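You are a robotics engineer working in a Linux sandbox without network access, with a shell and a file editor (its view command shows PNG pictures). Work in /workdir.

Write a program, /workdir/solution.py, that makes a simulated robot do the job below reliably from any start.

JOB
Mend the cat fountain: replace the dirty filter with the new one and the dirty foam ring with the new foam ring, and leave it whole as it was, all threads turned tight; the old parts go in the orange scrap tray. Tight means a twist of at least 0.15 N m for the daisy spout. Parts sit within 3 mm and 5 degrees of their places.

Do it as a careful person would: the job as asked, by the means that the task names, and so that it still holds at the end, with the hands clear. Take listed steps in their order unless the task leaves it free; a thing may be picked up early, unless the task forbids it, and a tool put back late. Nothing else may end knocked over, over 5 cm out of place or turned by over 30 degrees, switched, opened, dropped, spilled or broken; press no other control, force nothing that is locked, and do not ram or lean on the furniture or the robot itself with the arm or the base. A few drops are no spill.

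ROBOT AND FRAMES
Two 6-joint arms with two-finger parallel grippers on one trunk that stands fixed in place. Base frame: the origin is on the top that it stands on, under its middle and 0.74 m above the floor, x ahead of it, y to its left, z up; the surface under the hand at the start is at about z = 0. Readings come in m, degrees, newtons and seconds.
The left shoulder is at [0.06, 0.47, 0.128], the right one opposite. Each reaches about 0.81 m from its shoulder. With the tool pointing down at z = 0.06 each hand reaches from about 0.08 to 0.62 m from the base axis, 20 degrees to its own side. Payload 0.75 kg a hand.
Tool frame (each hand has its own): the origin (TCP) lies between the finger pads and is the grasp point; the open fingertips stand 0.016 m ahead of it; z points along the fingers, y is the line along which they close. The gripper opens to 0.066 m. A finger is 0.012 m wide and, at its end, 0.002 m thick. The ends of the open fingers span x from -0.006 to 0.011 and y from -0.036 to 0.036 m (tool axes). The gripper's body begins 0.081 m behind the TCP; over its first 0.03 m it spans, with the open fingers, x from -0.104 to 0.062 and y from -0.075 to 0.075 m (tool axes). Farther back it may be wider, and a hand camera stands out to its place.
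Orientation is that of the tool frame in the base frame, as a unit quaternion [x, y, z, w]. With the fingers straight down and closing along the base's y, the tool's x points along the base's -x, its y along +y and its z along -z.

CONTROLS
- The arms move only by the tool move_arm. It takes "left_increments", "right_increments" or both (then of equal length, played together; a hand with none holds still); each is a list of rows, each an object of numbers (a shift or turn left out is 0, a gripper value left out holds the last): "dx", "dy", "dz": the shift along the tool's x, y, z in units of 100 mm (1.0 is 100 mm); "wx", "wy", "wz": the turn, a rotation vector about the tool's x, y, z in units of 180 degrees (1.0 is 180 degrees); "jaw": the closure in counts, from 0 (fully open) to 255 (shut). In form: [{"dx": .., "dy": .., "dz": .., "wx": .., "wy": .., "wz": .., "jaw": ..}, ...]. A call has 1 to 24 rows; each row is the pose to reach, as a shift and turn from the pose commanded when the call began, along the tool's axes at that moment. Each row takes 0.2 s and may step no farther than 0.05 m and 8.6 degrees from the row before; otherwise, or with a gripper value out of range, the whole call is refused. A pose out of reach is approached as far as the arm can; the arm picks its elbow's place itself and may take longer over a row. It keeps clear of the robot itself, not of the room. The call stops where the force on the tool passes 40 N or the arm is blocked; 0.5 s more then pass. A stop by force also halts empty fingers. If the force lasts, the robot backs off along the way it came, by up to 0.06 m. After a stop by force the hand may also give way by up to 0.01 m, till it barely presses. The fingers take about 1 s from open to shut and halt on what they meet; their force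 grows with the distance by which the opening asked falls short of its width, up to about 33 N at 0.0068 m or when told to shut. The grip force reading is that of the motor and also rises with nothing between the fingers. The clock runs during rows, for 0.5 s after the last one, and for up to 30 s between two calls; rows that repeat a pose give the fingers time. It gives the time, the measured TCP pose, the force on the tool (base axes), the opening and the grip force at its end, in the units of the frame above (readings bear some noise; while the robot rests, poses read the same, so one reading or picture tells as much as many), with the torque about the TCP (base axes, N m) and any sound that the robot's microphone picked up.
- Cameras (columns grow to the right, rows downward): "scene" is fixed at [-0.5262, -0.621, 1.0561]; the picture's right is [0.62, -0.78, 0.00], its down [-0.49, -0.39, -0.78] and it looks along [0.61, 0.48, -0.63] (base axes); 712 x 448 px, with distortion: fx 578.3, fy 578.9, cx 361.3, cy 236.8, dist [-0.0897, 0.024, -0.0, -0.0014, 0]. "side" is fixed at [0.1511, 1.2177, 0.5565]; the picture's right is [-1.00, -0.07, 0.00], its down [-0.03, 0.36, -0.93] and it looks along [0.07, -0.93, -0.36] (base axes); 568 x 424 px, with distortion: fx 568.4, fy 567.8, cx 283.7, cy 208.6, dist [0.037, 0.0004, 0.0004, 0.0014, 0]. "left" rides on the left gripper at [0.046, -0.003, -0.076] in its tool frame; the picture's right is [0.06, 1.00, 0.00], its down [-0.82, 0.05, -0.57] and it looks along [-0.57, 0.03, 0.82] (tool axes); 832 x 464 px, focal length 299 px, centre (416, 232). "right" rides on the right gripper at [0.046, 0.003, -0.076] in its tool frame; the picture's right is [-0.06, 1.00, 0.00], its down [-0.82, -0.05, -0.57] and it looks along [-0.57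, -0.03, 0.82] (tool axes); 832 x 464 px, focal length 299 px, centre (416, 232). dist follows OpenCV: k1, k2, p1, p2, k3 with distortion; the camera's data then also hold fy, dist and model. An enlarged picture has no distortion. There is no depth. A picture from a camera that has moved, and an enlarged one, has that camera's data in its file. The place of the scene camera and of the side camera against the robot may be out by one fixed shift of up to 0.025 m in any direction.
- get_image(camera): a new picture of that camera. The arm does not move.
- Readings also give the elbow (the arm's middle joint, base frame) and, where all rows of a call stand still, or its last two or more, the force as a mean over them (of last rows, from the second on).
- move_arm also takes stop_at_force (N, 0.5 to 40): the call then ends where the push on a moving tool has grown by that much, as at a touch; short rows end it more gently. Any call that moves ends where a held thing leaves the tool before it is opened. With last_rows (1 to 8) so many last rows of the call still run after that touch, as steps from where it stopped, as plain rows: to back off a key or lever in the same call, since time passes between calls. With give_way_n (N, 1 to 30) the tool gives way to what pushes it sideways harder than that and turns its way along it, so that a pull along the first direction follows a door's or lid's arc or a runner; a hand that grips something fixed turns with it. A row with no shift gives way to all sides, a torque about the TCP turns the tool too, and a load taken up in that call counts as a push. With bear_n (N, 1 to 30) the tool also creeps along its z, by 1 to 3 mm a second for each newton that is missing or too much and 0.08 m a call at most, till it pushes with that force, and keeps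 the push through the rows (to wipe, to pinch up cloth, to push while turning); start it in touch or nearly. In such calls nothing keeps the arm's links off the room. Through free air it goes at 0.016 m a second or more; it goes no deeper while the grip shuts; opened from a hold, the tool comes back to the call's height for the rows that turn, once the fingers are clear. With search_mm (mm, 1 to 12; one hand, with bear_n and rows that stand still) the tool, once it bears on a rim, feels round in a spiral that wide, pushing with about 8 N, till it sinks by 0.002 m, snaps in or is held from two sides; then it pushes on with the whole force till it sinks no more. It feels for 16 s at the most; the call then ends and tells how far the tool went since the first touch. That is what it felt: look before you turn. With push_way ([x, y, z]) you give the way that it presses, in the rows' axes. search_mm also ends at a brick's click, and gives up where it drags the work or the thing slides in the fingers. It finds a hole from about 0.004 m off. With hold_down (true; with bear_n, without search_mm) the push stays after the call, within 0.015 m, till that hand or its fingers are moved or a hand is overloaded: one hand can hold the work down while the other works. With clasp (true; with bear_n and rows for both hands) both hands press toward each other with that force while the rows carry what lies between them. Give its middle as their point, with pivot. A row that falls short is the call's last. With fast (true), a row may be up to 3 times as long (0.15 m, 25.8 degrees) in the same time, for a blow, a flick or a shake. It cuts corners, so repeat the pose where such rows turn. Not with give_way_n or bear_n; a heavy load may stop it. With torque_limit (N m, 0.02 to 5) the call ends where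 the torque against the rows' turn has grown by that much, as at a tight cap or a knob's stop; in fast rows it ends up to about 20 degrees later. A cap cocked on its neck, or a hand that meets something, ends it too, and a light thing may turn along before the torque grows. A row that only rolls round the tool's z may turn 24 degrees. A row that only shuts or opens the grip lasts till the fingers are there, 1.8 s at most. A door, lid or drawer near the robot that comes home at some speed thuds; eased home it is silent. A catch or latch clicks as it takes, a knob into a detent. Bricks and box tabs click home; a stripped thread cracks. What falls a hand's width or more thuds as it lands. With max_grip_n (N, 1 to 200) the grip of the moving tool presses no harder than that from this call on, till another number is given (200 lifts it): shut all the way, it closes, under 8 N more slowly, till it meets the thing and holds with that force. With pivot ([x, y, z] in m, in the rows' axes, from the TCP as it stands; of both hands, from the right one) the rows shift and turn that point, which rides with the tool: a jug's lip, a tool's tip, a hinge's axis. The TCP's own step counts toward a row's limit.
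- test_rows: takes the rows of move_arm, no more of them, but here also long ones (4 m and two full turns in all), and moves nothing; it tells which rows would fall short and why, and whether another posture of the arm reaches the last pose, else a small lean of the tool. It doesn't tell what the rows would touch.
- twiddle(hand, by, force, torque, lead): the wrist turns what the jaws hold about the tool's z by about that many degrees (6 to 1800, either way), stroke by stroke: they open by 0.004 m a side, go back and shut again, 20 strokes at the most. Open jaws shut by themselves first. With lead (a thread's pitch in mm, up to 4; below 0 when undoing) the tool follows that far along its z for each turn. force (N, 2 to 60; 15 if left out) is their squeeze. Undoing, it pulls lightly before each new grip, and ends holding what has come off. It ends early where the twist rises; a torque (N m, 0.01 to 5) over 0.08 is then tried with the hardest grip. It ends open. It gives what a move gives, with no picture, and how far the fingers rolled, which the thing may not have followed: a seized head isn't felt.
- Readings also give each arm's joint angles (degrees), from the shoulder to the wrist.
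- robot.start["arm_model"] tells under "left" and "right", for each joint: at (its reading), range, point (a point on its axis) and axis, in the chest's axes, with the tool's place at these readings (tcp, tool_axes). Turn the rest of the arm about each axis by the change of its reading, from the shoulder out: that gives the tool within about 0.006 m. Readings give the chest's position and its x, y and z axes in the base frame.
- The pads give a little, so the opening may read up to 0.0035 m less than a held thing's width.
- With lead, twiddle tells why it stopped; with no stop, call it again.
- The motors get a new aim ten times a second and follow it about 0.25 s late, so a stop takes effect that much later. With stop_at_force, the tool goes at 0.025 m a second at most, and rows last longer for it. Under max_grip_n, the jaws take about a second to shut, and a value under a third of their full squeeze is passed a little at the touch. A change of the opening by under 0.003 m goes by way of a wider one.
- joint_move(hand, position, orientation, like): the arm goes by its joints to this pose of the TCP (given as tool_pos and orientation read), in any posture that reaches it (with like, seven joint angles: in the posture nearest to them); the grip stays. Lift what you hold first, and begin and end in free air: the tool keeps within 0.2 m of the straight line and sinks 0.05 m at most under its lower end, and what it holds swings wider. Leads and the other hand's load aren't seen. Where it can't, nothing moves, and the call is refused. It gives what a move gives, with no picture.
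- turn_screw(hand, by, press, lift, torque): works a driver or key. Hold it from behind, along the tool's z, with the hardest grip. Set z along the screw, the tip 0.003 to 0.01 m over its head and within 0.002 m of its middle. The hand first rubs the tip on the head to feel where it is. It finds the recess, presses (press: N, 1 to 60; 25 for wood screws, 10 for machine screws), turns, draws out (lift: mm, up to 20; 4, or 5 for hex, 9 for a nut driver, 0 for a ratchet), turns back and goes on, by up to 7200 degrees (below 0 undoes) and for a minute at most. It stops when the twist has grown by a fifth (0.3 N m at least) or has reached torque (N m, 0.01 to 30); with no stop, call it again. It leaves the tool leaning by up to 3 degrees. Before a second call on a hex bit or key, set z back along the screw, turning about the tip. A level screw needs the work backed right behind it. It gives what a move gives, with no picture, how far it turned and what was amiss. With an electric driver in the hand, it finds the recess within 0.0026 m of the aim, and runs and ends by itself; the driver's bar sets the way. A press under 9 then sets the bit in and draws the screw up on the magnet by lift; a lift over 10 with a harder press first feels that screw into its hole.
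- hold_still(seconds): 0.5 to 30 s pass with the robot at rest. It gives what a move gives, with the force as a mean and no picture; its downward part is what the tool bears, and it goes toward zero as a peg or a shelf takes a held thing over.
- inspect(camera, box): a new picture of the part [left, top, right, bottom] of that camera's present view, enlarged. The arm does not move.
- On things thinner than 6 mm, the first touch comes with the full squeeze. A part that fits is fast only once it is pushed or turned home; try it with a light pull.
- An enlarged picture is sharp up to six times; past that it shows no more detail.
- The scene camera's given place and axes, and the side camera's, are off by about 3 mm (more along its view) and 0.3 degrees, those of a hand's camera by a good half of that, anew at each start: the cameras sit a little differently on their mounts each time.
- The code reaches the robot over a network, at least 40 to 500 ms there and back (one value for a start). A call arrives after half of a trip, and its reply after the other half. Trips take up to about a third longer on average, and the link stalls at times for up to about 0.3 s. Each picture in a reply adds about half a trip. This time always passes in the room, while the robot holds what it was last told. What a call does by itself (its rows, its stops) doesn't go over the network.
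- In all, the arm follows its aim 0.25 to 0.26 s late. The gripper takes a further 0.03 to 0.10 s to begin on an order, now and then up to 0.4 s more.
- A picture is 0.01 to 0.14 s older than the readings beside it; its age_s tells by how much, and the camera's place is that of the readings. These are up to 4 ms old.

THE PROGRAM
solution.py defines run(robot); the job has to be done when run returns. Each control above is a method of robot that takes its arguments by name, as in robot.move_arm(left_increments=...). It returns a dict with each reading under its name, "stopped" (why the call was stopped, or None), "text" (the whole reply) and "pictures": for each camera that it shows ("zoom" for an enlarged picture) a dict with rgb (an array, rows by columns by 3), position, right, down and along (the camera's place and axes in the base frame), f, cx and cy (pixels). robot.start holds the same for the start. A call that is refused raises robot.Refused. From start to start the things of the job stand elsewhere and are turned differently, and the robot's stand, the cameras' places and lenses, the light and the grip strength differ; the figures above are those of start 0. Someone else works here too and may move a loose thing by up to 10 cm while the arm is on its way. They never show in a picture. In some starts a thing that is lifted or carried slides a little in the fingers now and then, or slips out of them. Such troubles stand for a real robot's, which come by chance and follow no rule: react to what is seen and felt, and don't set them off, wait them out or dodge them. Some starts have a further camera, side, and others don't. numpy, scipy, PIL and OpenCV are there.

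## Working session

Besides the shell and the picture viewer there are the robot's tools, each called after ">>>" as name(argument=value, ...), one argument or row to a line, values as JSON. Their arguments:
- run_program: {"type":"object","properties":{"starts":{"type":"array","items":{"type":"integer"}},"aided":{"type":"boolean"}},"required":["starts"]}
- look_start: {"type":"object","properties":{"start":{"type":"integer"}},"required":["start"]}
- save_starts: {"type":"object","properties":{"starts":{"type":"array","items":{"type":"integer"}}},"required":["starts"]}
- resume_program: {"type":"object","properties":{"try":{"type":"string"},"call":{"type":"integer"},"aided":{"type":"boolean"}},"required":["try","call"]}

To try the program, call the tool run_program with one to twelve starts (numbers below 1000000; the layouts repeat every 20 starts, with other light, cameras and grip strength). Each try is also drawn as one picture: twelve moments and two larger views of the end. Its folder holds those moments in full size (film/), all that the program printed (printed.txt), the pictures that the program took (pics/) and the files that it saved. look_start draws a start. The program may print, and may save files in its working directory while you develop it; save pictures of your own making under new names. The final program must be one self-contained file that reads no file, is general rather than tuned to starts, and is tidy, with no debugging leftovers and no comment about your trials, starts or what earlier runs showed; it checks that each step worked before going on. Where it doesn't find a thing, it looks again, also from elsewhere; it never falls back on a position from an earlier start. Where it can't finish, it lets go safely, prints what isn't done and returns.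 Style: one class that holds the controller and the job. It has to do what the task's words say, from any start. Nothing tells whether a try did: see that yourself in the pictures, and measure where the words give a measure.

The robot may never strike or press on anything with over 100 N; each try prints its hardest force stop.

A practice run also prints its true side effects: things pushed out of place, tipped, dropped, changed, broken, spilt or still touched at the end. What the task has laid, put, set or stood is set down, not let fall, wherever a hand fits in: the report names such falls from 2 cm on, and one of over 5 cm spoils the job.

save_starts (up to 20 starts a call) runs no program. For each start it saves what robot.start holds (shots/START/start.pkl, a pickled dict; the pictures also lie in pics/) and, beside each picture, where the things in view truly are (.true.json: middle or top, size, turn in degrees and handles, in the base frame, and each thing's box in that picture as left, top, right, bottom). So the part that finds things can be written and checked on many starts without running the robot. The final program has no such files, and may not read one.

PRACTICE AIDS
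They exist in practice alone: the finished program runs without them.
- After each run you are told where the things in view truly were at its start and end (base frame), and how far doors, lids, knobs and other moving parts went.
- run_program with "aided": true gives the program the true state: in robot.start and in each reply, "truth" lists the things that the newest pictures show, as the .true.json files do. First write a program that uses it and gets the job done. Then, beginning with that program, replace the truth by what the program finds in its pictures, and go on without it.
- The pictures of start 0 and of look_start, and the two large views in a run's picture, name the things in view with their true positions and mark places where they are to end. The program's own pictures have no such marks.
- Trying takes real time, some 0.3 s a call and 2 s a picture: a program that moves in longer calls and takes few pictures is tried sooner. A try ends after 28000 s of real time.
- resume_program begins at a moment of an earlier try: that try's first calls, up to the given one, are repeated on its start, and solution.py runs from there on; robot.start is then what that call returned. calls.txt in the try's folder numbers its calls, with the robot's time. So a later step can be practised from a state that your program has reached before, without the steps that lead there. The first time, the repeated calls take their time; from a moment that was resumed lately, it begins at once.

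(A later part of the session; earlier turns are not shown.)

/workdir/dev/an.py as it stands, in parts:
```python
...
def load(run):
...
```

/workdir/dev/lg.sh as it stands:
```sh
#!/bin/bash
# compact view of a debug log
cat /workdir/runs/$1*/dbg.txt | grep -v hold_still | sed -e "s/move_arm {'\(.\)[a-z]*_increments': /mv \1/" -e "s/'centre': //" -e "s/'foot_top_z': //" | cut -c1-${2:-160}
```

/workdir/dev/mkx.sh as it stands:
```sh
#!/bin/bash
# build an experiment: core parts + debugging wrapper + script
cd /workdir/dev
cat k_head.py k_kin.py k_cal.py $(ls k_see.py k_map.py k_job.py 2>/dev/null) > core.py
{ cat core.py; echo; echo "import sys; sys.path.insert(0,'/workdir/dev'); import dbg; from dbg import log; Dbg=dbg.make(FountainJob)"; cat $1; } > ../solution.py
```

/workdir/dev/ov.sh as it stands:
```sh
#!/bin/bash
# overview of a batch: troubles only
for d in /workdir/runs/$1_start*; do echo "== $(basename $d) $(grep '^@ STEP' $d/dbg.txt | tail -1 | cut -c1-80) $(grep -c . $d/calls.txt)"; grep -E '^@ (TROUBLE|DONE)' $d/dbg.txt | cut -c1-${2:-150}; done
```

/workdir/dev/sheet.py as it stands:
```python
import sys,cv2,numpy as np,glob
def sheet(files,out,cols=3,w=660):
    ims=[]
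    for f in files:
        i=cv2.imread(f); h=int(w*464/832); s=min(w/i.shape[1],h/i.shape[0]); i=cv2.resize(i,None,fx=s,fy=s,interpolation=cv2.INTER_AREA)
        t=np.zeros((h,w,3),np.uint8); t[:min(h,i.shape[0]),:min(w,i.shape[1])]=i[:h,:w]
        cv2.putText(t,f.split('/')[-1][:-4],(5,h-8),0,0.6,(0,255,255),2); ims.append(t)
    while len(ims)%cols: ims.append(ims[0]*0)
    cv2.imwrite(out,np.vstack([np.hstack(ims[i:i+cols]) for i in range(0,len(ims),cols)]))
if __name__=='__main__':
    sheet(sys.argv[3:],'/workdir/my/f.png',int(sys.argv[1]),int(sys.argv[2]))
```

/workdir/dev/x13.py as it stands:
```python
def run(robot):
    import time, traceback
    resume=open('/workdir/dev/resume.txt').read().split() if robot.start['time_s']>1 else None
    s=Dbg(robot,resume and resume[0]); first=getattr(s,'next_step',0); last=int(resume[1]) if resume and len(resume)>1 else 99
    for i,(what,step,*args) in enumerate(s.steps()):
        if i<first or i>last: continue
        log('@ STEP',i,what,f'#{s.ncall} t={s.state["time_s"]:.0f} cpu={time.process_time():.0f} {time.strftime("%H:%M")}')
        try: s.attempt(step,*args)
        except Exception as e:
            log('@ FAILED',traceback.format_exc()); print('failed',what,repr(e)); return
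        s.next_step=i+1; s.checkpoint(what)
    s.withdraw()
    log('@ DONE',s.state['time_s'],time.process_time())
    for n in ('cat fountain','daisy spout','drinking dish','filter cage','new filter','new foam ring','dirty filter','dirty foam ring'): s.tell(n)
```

View /workdir/runs/043_start402/film.png

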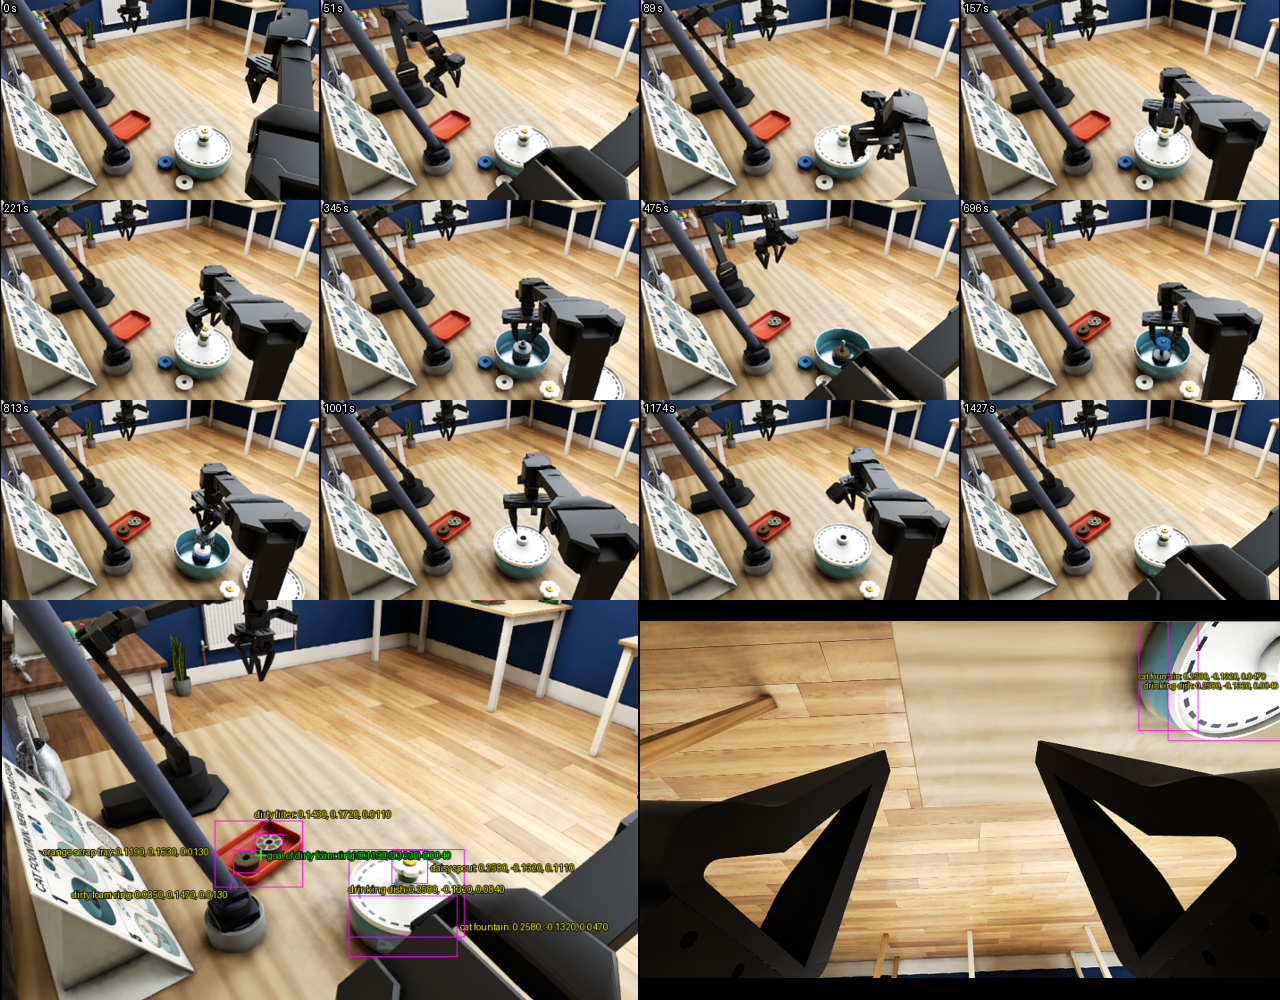

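```bash
cd /workdir; R=runs/043_start402; ls $R/pics | grep png | tail -70 | tr '\n' ' '; echo; grep get_image $R/calls.txt | tail -70 | awk '{printf "%s:%s ", $1,$2}'; cat $R/pics/$(ls $R/pics | grep json | tail -1) | cut -c1-600
```

```text
340_left.png 361_left.png 365_left.png 368_left.png 372_left.png 395_left.png 398_left.png 401_left.png 406_left.png 426_left.png 430_left.png 433_left.png 440_right.png 445_right.png 454_right.png 462_right.png 466_right.png 470_right.png 493_right.png 496_right.png 500_right.png 508_right.png 516_right.png 520_right.png 559_right.png 563_right.png 570_right.png 578_right.png 582_right.png 615_right.png 619_right.png 626_right.png 633_right.png 637_right.png 675_right.png 677_right.png 681_right.png 688_right.png 696_right.png 700_right.png 725_right.png 747_right.png 774_right.png 777_right.png 780_right.png 784_right.png 787_right.png 790_right.png 794_right.png 798_right.png 800_right.png 805_right.png 822_right.png 826_right.png 851_right.png 875_right.png 899_right.png 922_right.png 946_right.png 949_right.png 952_right.png 956_right.png 959_right.png 963_right.png 967_right.png 971_right.png 973_right.png 977_right.png 991_right.png 995_right.png 
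382:555.6 385:561.9 388:565.5 395:577.7 400:582.1 408:595.8 416:605.1 420:612.0 424:616.9 446:645.8 449:649.8 453:654.9 460:666.2 468:675.5 472:680.5 510:718.9 514:723.8 520:732.8 528:742.3 532:746.7 564:778.4 568:784.9 575:796.3 582:804.3 586:810.5 623:846.9 625:848.3 629:853.8 635:862.8 643:872.1 647:877.2 671:902.8 693:925.1 719:952.2 722:956.4 725:961.1 729:968.0 732:972.8 735:979.5 739:990.8 743:998.6 745:1000.0 749:1004.1 766:1023.8 770:1027.0 795:1053.4 818:1077.0 842:1102.5 864:1124.9 888:1149.4 891:1152.6 894:1157.3 898:1164.2 901:1168.9 904:1175.7 908:1186.9 912:1194.7 914:1196.1 918:1200.3 932:1215.6 936:1218.8 963:1250.0 967:1257.6 972:1263.9 981:1274.8 986:1280.5 1016:1323.0 1033:1357.0 1050:1393.3 1068:1420.8 {"position": [0.2384, -0.1677, 0.225], "right": [-0.8255, 0.5644, -0.0078], "down": [0.4855, 0.7169, 0.5004], "along": [0.288, 0.4093, -0.8658], "f": 298.8, "cx": 416.0, "cy": 232.0, "age_s": 0.042}
```

```bash
cd /workdir; R=runs/043_start402/pics; python dev/sheet.py 3 620 $R/{500,508,516,520,559,563,570,578,582,725,747,774,777,780,784}_right.png
```

```text
(no output)
```

View /workdir/my/f.png

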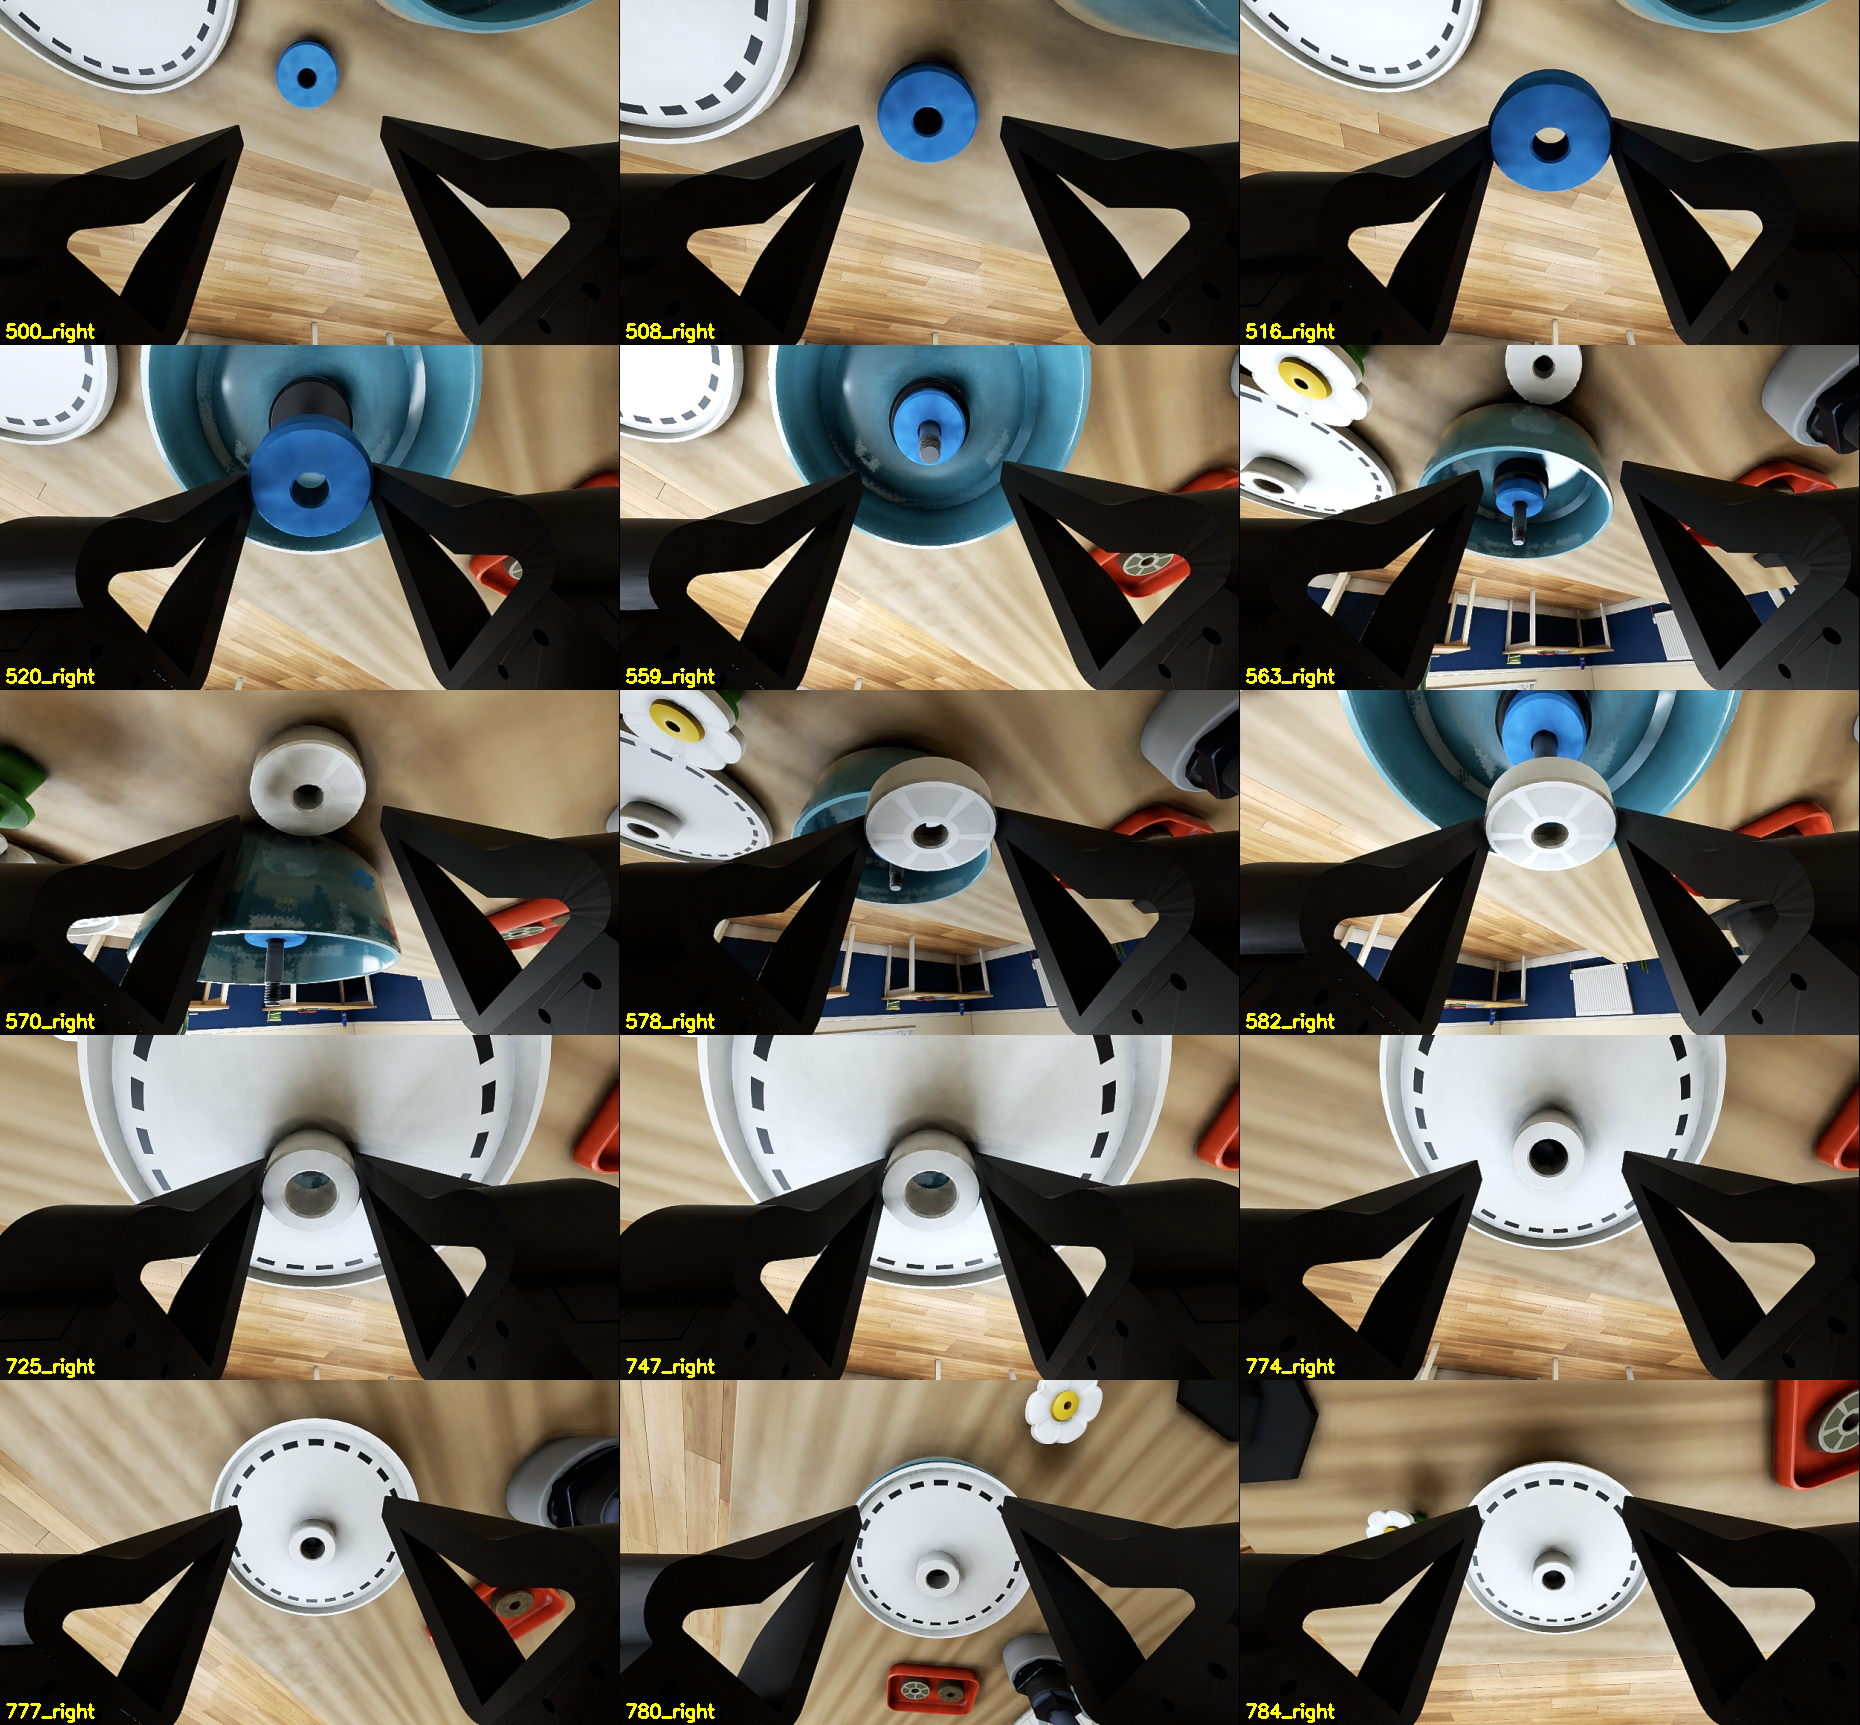

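```bash
cd /workdir; R=runs/043_start402/pics; python dev/sheet.py 3 620 $R/{615,619,633,637,675,677,688,696,700,826,851,922,946,977,995}_right.png
```

```text
(no output)
```

View /workdir/my/f.png

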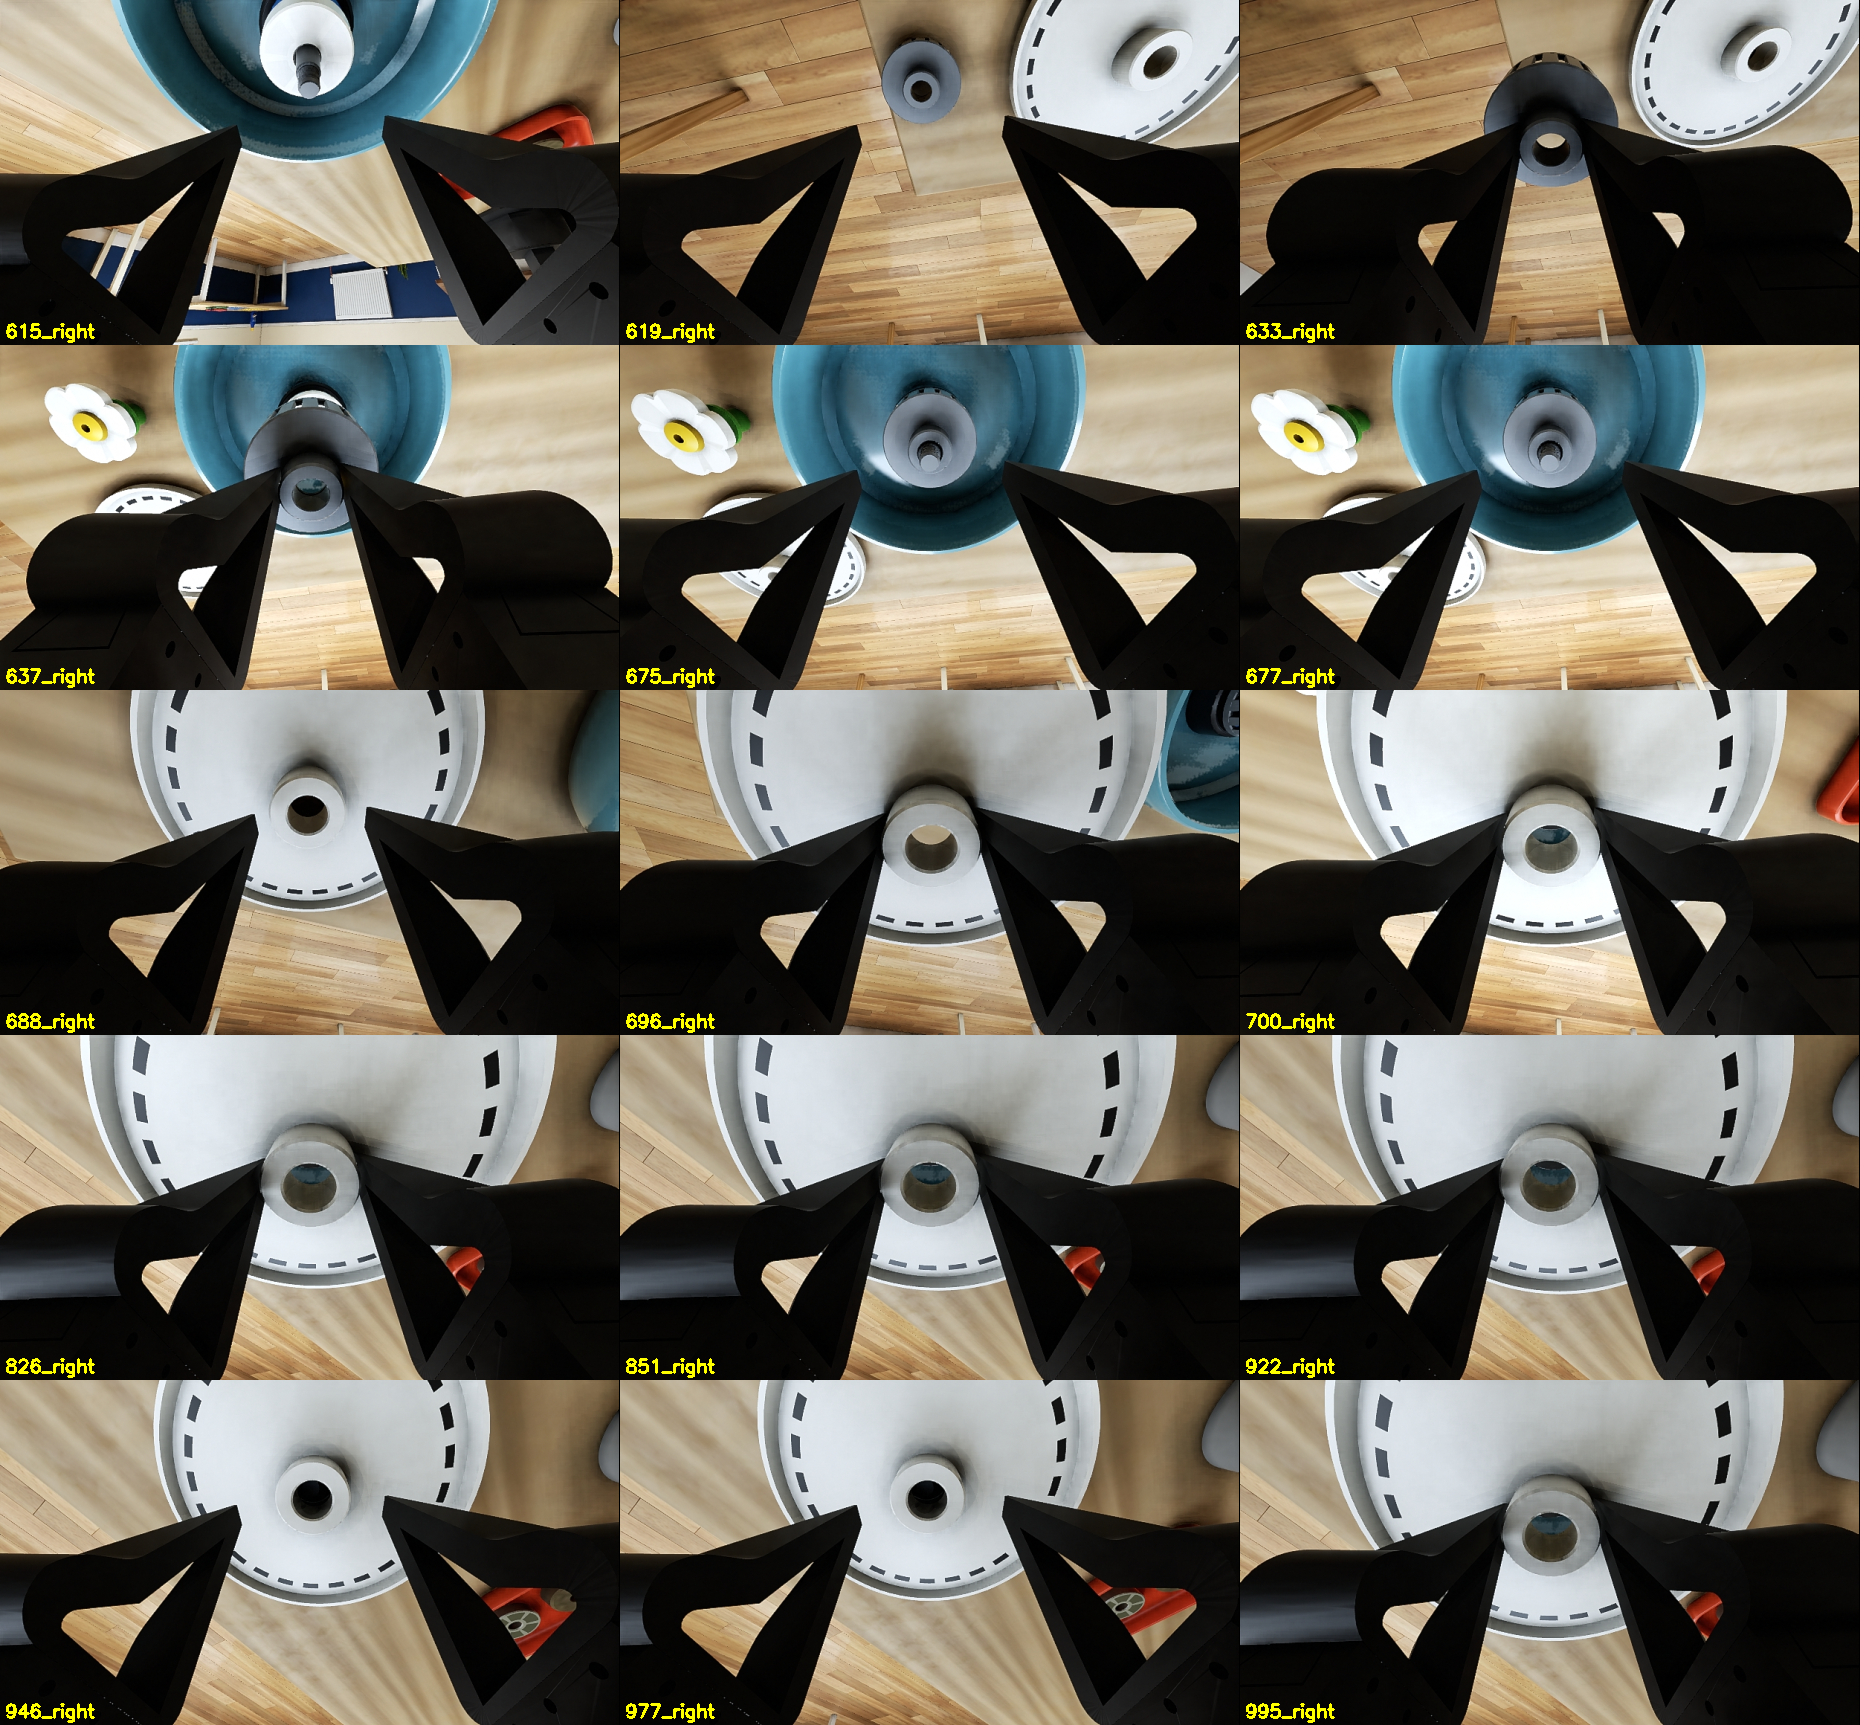

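```bash
cd /workdir; python - <<'E'
import json,numpy as np
p=json.load(open('runs/043_start402/pics/619_right.json'))
def lvl(u,v,z=0):
    r=np.array(p['right'])*(u-416)/p['f']+np.array(p['down'])*(v-232)/p['f']+np.array(p['along']); o=np.array(p['position']); return (o+r*(z-o[2])/r[2]).round(3)
k=832/620
for u,v in [(866-620,0),(890-620,100),(917-620,194),(1015-620,185),(921-620,70)]: print(u,v,lvl(u*k,v*k))
E
ls shots | tr '\n' ' '; cd dev; ./mkx.sh x13.py; python sheet.py 5 380 $(for i in $(seq 0 19); do ls ../shots/$i/pics/*scene.png; done)
```

```text
246 0 [ 0.304 -0.537 -0.   ]
270 100 [ 0.378 -0.541  0.   ]
297 194 [ 0.491 -0.54   0.   ]
395 185 [ 0.502 -0.424 -0.   ]
301 70 [ 0.358 -0.507  0.   ]
0 1 10 11 12 13 14 15 16 17 18 19 2 3 4 5 6 7 8 9 
```

View /workdir/my/f.png

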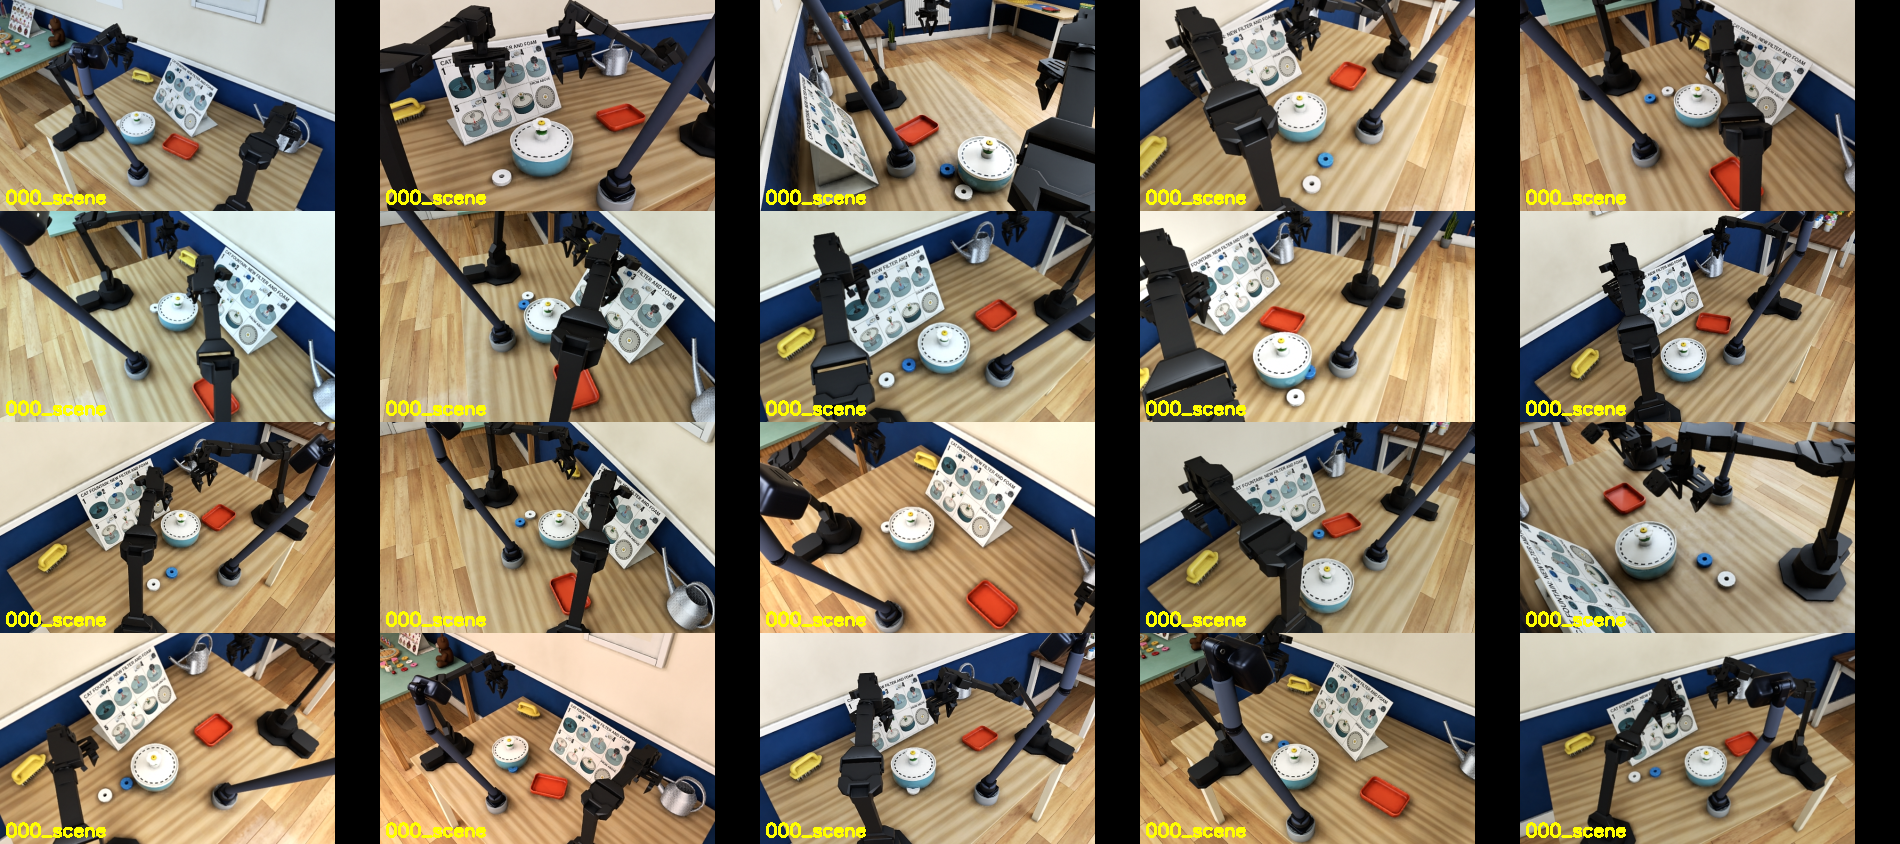

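>>> run_program(
  starts=[402,403],
  aided=true,
)

```text
start 402: the program ran to its end; ended at 1016 s after 739 calls; force stops 0; side effects: none; picture: runs/044_start402/film.png
truly, at the start (base frame, m): cat fountain middle [0.257, -0.133, 0.047], turned 51.0 degrees; new foam ring middle [0.139, -0.084, 0.009], turned 96.0 degrees; new filter middle [0.146, -0.185, 0.007], turned 96.0 degrees; drinking dish middle [0.257, -0.133, 0.084], turned 51.0 degrees; daisy spout middle [0.257, -0.133, 0.111], turned 51.0 degrees; orange scrap tray top [0.119, 0.163, 0.004], turned -160.0 degrees
truly, at the end (base frame, m): cat fountain middle [0.256, -0.133, 0.047], turned 48.0 degrees; new foam ring middle [0.256, -0.132, 0.039], turned -177.0 degrees; new filter middle [0.256, -0.133, 0.055], turned 113.0 degrees; drinking dish middle [0.256, -0.133, 0.084], turned 47.0 degrees; daisy spout middle [0.256, -0.133, 0.111], turned -98.0 degrees; dirty filter middle [0.149, 0.173, 0.011], turned 91.0 degrees; dirty foam ring middle [0.084, 0.15, 0.013], turned -39.0 degrees; orange scrap tray top [0.119, 0.163, 0.004], turned -160.0 degrees; orange scrap tray middle [0.119, 0.163, 0.013], turned -160.0 degrees

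start 403: the program ran to its end; ended at 1221 s after 842 calls; force stops 0; side effects: none; picture: runs/044_start403/film.png
truly, at the start (base frame, m): cat fountain middle [0.238, 0.094, 0.047], turned -87.0 degrees; new foam ring middle [0.075, 0.19, 0.009], turned -86.0 degrees; new filter middle [0.068, 0.29, 0.007], turned -86.0 degrees; drinking dish middle [0.238, 0.094, 0.084], turned -87.0 degrees; daisy spout middle [0.238, 0.094, 0.111], turned -87.0 degrees; orange scrap tray top [0.21, -0.26, 0.004], turned -90.0 degrees; leaflet middle [0.54, 0.017, 0.133], turned -102.0 degrees; orange scrap tray middle [0.21, -0.26, 0.013], turned -90.0 degrees; small scrubbing brush middle [0.579, 0.503, 0.042], turned -75.0 degrees
truly, at the end (base frame, m): cat fountain middle [0.231, 0.099, 0.047], turned -87.0 degrees; new foam ring middle [0.231, 0.1, 0.039], turned -98.0 degrees; new filter middle [0.231, 0.1, 0.055], turned -82.0 degrees; drinking dish middle [0.231, 0.1, 0.084], turned -84.0 degrees; daisy spout middle [0.231, 0.099, 0.111], turned 128.0 degrees; dirty filter middle [0.211, -0.227, 0.011], turned -105.0 degrees; dirty foam ring middle [0.217, -0.288, 0.013], turned -76.0 degrees; orange scrap tray top [0.211, -0.258, 0.004], turned -90.0 degrees; orange scrap tray middle [0.211, -0.258, 0.013], turned -90.0 degrees; watering can middle [0.59, -0.46, 0.106], turned -90.0 degrees; small scrubbing brush middle [0.579, 0.503, 0.042], turned -75.0 degrees
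```

```bash
cd /workdir; dev/ov.sh 044; dev/lg.sh 044_start402 170 | sed -n '/^@ STEP 10/,/^@ STEP 12/p' | grep -v "^#.*look" | tail -75
```

```text
== 044_start402 @ STEP 12 put on the daisy spout #631 t=833 cpu=25 13:32 739
@ DONE 1015.8 27.456809234
== 044_start403 @ STEP 12 put on the daisy spout #724 t=1013 cpu=29 13:35 842
@ DONE 1220.5 30.770070628
  glide True [-0.7 -0.1  0.9]
#578 t=771 mv r2} p [ 263.2 -133.4  134.7] tilt [0.6 0.3] yaw -3 F [0.1, -0.1, -7.4] Mz 0.03 gap 40.7 0.0 
#579 t=773 mv r2, 'max_grip_n': 200} p [ 263.3 -133.6  135.4] tilt [0.6 0.2] yaw -3 F [-1.5, -2.2, -1.7] Mz -0.03 gap 65.6 0.0 
  fit bowl 1 1 ('sup 0.98 n 55 like 1.00', [263.9, -132.4, -0.1], '0.0')
  ~ see True bowl [ 263.9 -132.4    0. ] lean 0.0 err [6.9 1.6 0. ] true tilt 0 yaw 50.0
  fit cage 1 3 ('sup 0.86 n 194 like 0.98', [264.6, -132.0, 33.2], '0.3')
  SEATED cage
CHECKPOINT 581 put on the cage
@ STEP 11 put on the drinking dish #581 t=774 cpu=24 13:31
  fit bowl 1 1 ('sup 0.98 n 55 like 1.00', [263.9, -132.5, -0.2], '0.0')
  ~ see True bowl [ 263.9 -132.5    0. ] lean 0.0 err [6.9 1.5 0. ] true tilt 0 yaw 50.0
> pick right drinking dish t=776
> approach right drinking dish t=776
#584 t=777 mv r2, 'max_grip_n': 200} p [ 263.4 -133.4  135.6] tilt [0.6 0.2] yaw -3 F [-0.7, -1.6, -1.2] Mz 0.01 gap 65.6 0.1 
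  easiest right drinking dish [ 301. -369.   38.] yaw 23 z [ 0.  0. -1.] crowd 0.00
#585 t=780 mv r10} p [ 299.4 -367.5  136.9] tilt [0.2 0.6] yaw 23 F [11.0, 5.3, 1.8] Mz -0.07 gap 65.6 0.1 
  dashes (15, [301.1, -368.5, 0.7], '0.3')
  ~ see True drinking dish [ 301.2 -368.5    0. ] lean 0.0 err [8.2 2.5 0. ] true tilt 0 yaw 50.0
#588 t=782 mv r1} p [ 300.8 -367.4  136.6] tilt [0.2 0.6] yaw 23 F [-9.1, -4.3, -2.6] Mz -0.01 gap 65.6 0.2 
#589 t=783 mv r2, 'max_grip_n': 200} p [ 302.7 -366.   136.5] tilt [0.5 0.8] yaw 23 F [-9.0, -4.9, -3.7] Mz -0.01 gap 49.9 0.0 
#590 t=787 mv r13} p [ 298.9 -366.9   70.6] tilt [-0.1  0.6] yaw 23 F [0.8, 0.3, -2.6] Mz 0.0 gap 49.9 0.1 
#591 t=789 mv r8} p [ 301.2 -368.7   69.5] tilt [0.  0.1] yaw 22 F [-1.4, 0.3, -5.5] Mz 0.05 gap 49.9 0.0 
  dashes (10, [301.2, -368.7, 0.3], '0.3')
  ~ see True drinking dish [ 301.3 -368.7    0. ] lean 0.0 err [8.3 2.3 0. ] true tilt 0 yaw 50.0
#594 t=791 mv r2} p [ 301.9 -368.8   61.9] tilt [0.  0.1] yaw 23 F [0.8, -0.1, 6.0] Mz -0.03 gap 49.9 0.0 
#595 t=792 mv r2} p [ 301.3 -369.    54. ] tilt [0.  0.1] yaw 23 F [1.9, 0.5, 5.6] Mz 0.03 gap 49.9 0.0 
#596 t=793 mv r2} p [ 301.3 -368.9   45.8] tilt [-0.1  0.1] yaw 23 F [2.3, -0.3, 5.1] Mz 0.03 gap 49.9 0.0 
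#597 t=794 mv r2} p [ 301.5 -367.8   38.2] tilt [ 0.2 -0. ] yaw 23 F [2.3, 0.3, 6.1] Mz 0.02 gap 49.9 0.0 
  glide True [0.2 0.9 0.2]
#598 t=796 mv r2, 'max_grip_n': 33} p [ 301.3 -367.9   37.8] tilt [ 0.2 -0. ] yaw 23 F [3.3, 1.7, 10.4] Mz -0.02 gap 39.5 24.6 
#599 t=798 mv r8} p [ 302.1 -367.4  150.3] tilt [0.5 0.1] yaw 23 F [0.8, -0.1, -8.9] Mz 0.02 gap 39.5 24.9 
  dashes (8, [302.0, -366.5, 113.5], '0.8')
  ~ held drinking dish [ 302.  -366.5  113.5] lean 0.8 err [8.  2.5 1.5] true tilt 1 yaw 50.0
  in_hand [ 0.8  1.1 37.2] [ 0.2 -0.3]
> slip_on right t=800
  easiest right drinking dish [ 265. -133.  101.] yaw 23 z [-0.   -0.01 -1.  ] crowd 0.00
#602 t=803 mv r11} p [ 266.6 -133.   146.3] tilt [ 0.1 -0.6] yaw 23 F [-7.4, -12.1, -5.9] Mz 0.01 gap 39.5 24.9 
#603 t=804 mv r1} p [ 266.  -133.8  143.6] tilt [ 0.1 -0.6] yaw 23 F [7.2, 12.3, 0.3] Mz -0.04 gap 39.5 24.6 
  dashes (8, [264.9, -133.6, 106.2], '0.4')
  ~ held drinking dish [ 264.9 -133.6  106.2] lean 0.4 err [6.9 1.4 1.2] true tilt 1 yaw 49.0
  in_hand [ 0.8  1.1 37.2] [ 0.2 -0.3]
#606 t=808 mv r8} p [ 266.3 -134.   140.7] tilt [ 0.2 -1. ] yaw 23 F [-0.9, -1.4, -3.2] Mz -0.01 gap 39.5 25.2 
#607 t=810 mv r8} p [ 264.7 -132.5  141.5] tilt [-0.1 -0.7] yaw 23 F [1.2, 1.2, -1.7] Mz 0.0 gap 39.5 24.7 
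#608 t=811 mv r1} p [ 265.1 -131.8  138.9] tilt [-0.  -0.5] yaw 23 F [1.0, 2.0, 4.6] Mz -0.03 gap 39.5 24.4 
#609 t=811 mv r1} p [ 265.1 -132.1  135.9] tilt [-0.  -0.6] yaw 23 F [2.1, 3.0, 5.0] Mz 0.0 gap 39.5 24.6 
#610 t=812 mv r1} p [ 264.6 -132.4  133.2] tilt [ 0.  -0.7] yaw 23 F [0.8, 2.7, 5.6] Mz -0.03 gap 39.5 24.9 
#611 t=813 mv r1} p [ 264.5 -133.3  130.2] tilt [-0.  -0.5] yaw 23 F [1.3, 1.7, 4.0] Mz 0.0 gap 39.5 24.6 
#612 t=814 mv r1} p [ 264.6 -132.7  126.9] tilt [ 0.  -0.7] yaw 23 F [1.4, 1.6, 5.5] Mz -0.04 gap 39.5 24.6 
#613 t=815 mv r1} p [ 265.  -132.9  123.4] tilt [-0.5 -0.8] yaw 23 F [0.2, 2.7, 4.0] Mz 0.0 gap 39.5 25.2 
#614 t=816 mv r1} p [ 265.4 -132.9  120. ] tilt [-0.1 -0.7] yaw 23 F [7.7, 13.8, -0.4] Mz 0.01 gap 39.5 24.8 
#615 t=817 mv r1} p [ 265.6 -132.6  119.2] tilt [ 0.1 -0.4] yaw 23 F [5.7, 7.4, 2.2] Mz 0.0 gap 39.5 25.1 
#616 t=818 mv r1} p [ 264.9 -133.1  115.9] tilt [ 0.2 -0.4] yaw 23 F [1.2, 2.2, 4.6] Mz -0.04 gap 39.5 24.8 
#617 t=818 mv r1} p [ 264.2 -132.9  112.4] tilt [-0.3 -0.6] yaw 23 F [-0.6, 0.6, 3.3] Mz 0.01 gap 39.5 25.0 
#618 t=819 mv r1} p [ 265.  -131.9  109.9] tilt [-0.4 -0.5] yaw 23 F [0.8, 2.1, 4.5] Mz -0.04 gap 39.5 25.1 
#619 t=820 mv r1} p [ 265.4 -132.5  106.4] tilt [ 0.2 -0.4] yaw 23 F [8.7, 12.5, -0.6] Mz 0.0 gap 39.5 25.0 
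#620 t=821 mv r1} p [ 264.8 -133.2  104.5] tilt [-0.1 -0.2] yaw 23 F [1.6, 4.0, 4.4] Mz -0.02 gap 39.5 24.2 
#621 t=822 mv r1} p [ 265.5 -132.9  101.7] tilt [-0.2 -0.5] yaw 23 F [-0.1, -1.7, 5.1] Mz 0.04 gap 39.5 24.3 
#622 t=822 mv r1} p [ 265.5 -132.7  101.5] tilt [ 0.1 -0.5] yaw 23 F [2.0, 3.1, 18.1] Mz 0.08 gap 39.5 24.9 
#623 t=823 mv r1} p [ 265.3 -132.7  101.4] tilt [ 0.1 -0.6] yaw 23 F [-1.6, -3.7, -3.8] Mz 0.08 gap 39.5 24.9 
  glide False [0.2 0.2 6.1]
  LOWER 0.1
> release right t=823
#624 t=824 mv r1} p [ 265.2 -132.9  101.5] tilt [ 0.  -0.7] yaw 23 F [-0.6, -2.4, -3.4] Mz 0.01 gap 39.5 25.0 
#625 t=826 mv r2, 'max_grip_n': 200} p [ 265.3 -132.9  101.7] tilt [ 0.  -0.7] yaw 23 F [-1.1, -2.0, 0.0] Mz -0.02 gap 50.1 0.1 
#626 t=827 mv r4} p [ 265.7 -132.1  118.2] tilt [ 0.2 -0.5] yaw 23 F [-0.4, -1.5, -8.4] Mz 0.02 gap 50.1 0.1 
#627 t=829 mv r3} p [ 265.7 -132.   128.1] tilt [ 0.  -0.7] yaw 23 F [0.0, -0.2, -8.3] Mz -0.03 gap 50.1 0.1 
  glide True [0.4 0.6 0.7]
#628 t=829 mv r1} p [ 265.4 -132.6  136.4] tilt [ 0.  -0.7] yaw 23 F [-0.3, -0.1, -8.7] Mz -0.05 gap 50.1 0.0 
#629 t=832 mv r2, 'max_grip_n': 200} p [ 265.5 -132.4  136.9] tilt [ 0.1 -0.6] yaw 23 F [-2.4, -3.4, -1.4] Mz 0.02 gap 66.1 0.0 
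  dashes (11, [264.5, -132.6, 64.1], '0.2')
  ~ see True bowl [ 264.5 -132.6    0. ] lean 0.0 err [7.5 1.4 0. ] true tilt 0 yaw 50.0
  dashes (11, [264.5, -132.6, 64.1], '0.2')
  SEATED drinking dish
CHECKPOINT 631 put on the drinking dish
@ STEP 12 put on the daisy spout #631 t=833 cpu=25 13:32
```

```bash
cd /workdir; sed -n '645,775p' runs/043_start402/calls.txt | awk '{printf "%s:%s:%s ", $1,$2,substr($4,1,1)}'
```

```text
645:875.9:m 646:877.1:h 647:877.2:g 648:879.6:m 649:881.8:m 650:884.2:m 651:885.0:m 652:885.8:m 653:886.7:m 654:887.5:m 655:888.4:m 656:889.2:m 657:890.1:m 658:890.9:m 659:891.8:m 660:892.6:m 661:893.5:m 662:894.3:m 663:895.1:m 664:896.0:m 665:896.8:m 666:898.1:m 667:899.3:m 668:900.5:m 669:901.5:m 670:902.6:h 671:902.8:g 672:905.2:m 673:907.4:m 674:908.2:m 675:909.1:m 676:910.0:m 677:910.8:m 678:911.6:m 679:912.5:m 680:913.3:m 681:914.2:m 682:915.0:m 683:915.9:m 684:916.7:m 685:917.5:m 686:918.4:m 687:919.2:m 688:920.5:m 689:921.7:m 690:922.8:m 691:923.8:m 692:924.9:h 693:925.1:g 694:927.5:m 695:929.7:m 696:930.5:m 697:931.4:m 698:932.2:m 699:933.1:m 700:933.9:m 701:934.8:m 702:935.6:m 703:936.5:m 704:937.3:m 705:938.1:m 706:939.0:m 707:939.8:m 708:940.7:m 709:941.5:m 710:942.4:m 711:943.2:m 712:944.1:m 713:945.3:m 714:946.8:m 715:948.0:m 716:948.9:m 717:950.9:m 718:952.1:h 719:952.2:g 720:955.1:m 721:956.2:h 722:956.4:g 723:959.9:m 724:961.0:h 725:961.1:g 726:961.5:t 727:966.8:m 728:967.9:h 729:968.0:g 730:971.5:m 731:972.6:h 732:972.8:g 733:978.3:m 734:979.4:h 735:979.5:g 736:985.3:m 737:989.5:m 738:990.6:h 739:990.8:g 740:992.0:m 741:997.3:m 742:998.4:h 743:998.6:g 744:999.9:h 745:1000.0:g 746:1001.2:m 747:1002.9:m 748:1004.0:h 749:1004.1:g 750:1005.1:m 751:1006.4:m 752:1008.6:m 753:1010.9:m 754:1011.9:m 755:1013.0:m 756:1014.0:m 757:1015.0:m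 758:1015.9:m 759:1016.7:m 760:1018.2:m 761:1019.4:m 762:1020.6:m 763:1021.7:m 764:1022.5:m 765:1023.7:h 766:1023.8:g 767:1024.8:m 768:1025.7:m 769:1026.8:h 770:1027.0:g 771:1029.3:m 772:1031.6:m 773:1033.8:m 774:1034.7:m 775:1035.5:m 
```

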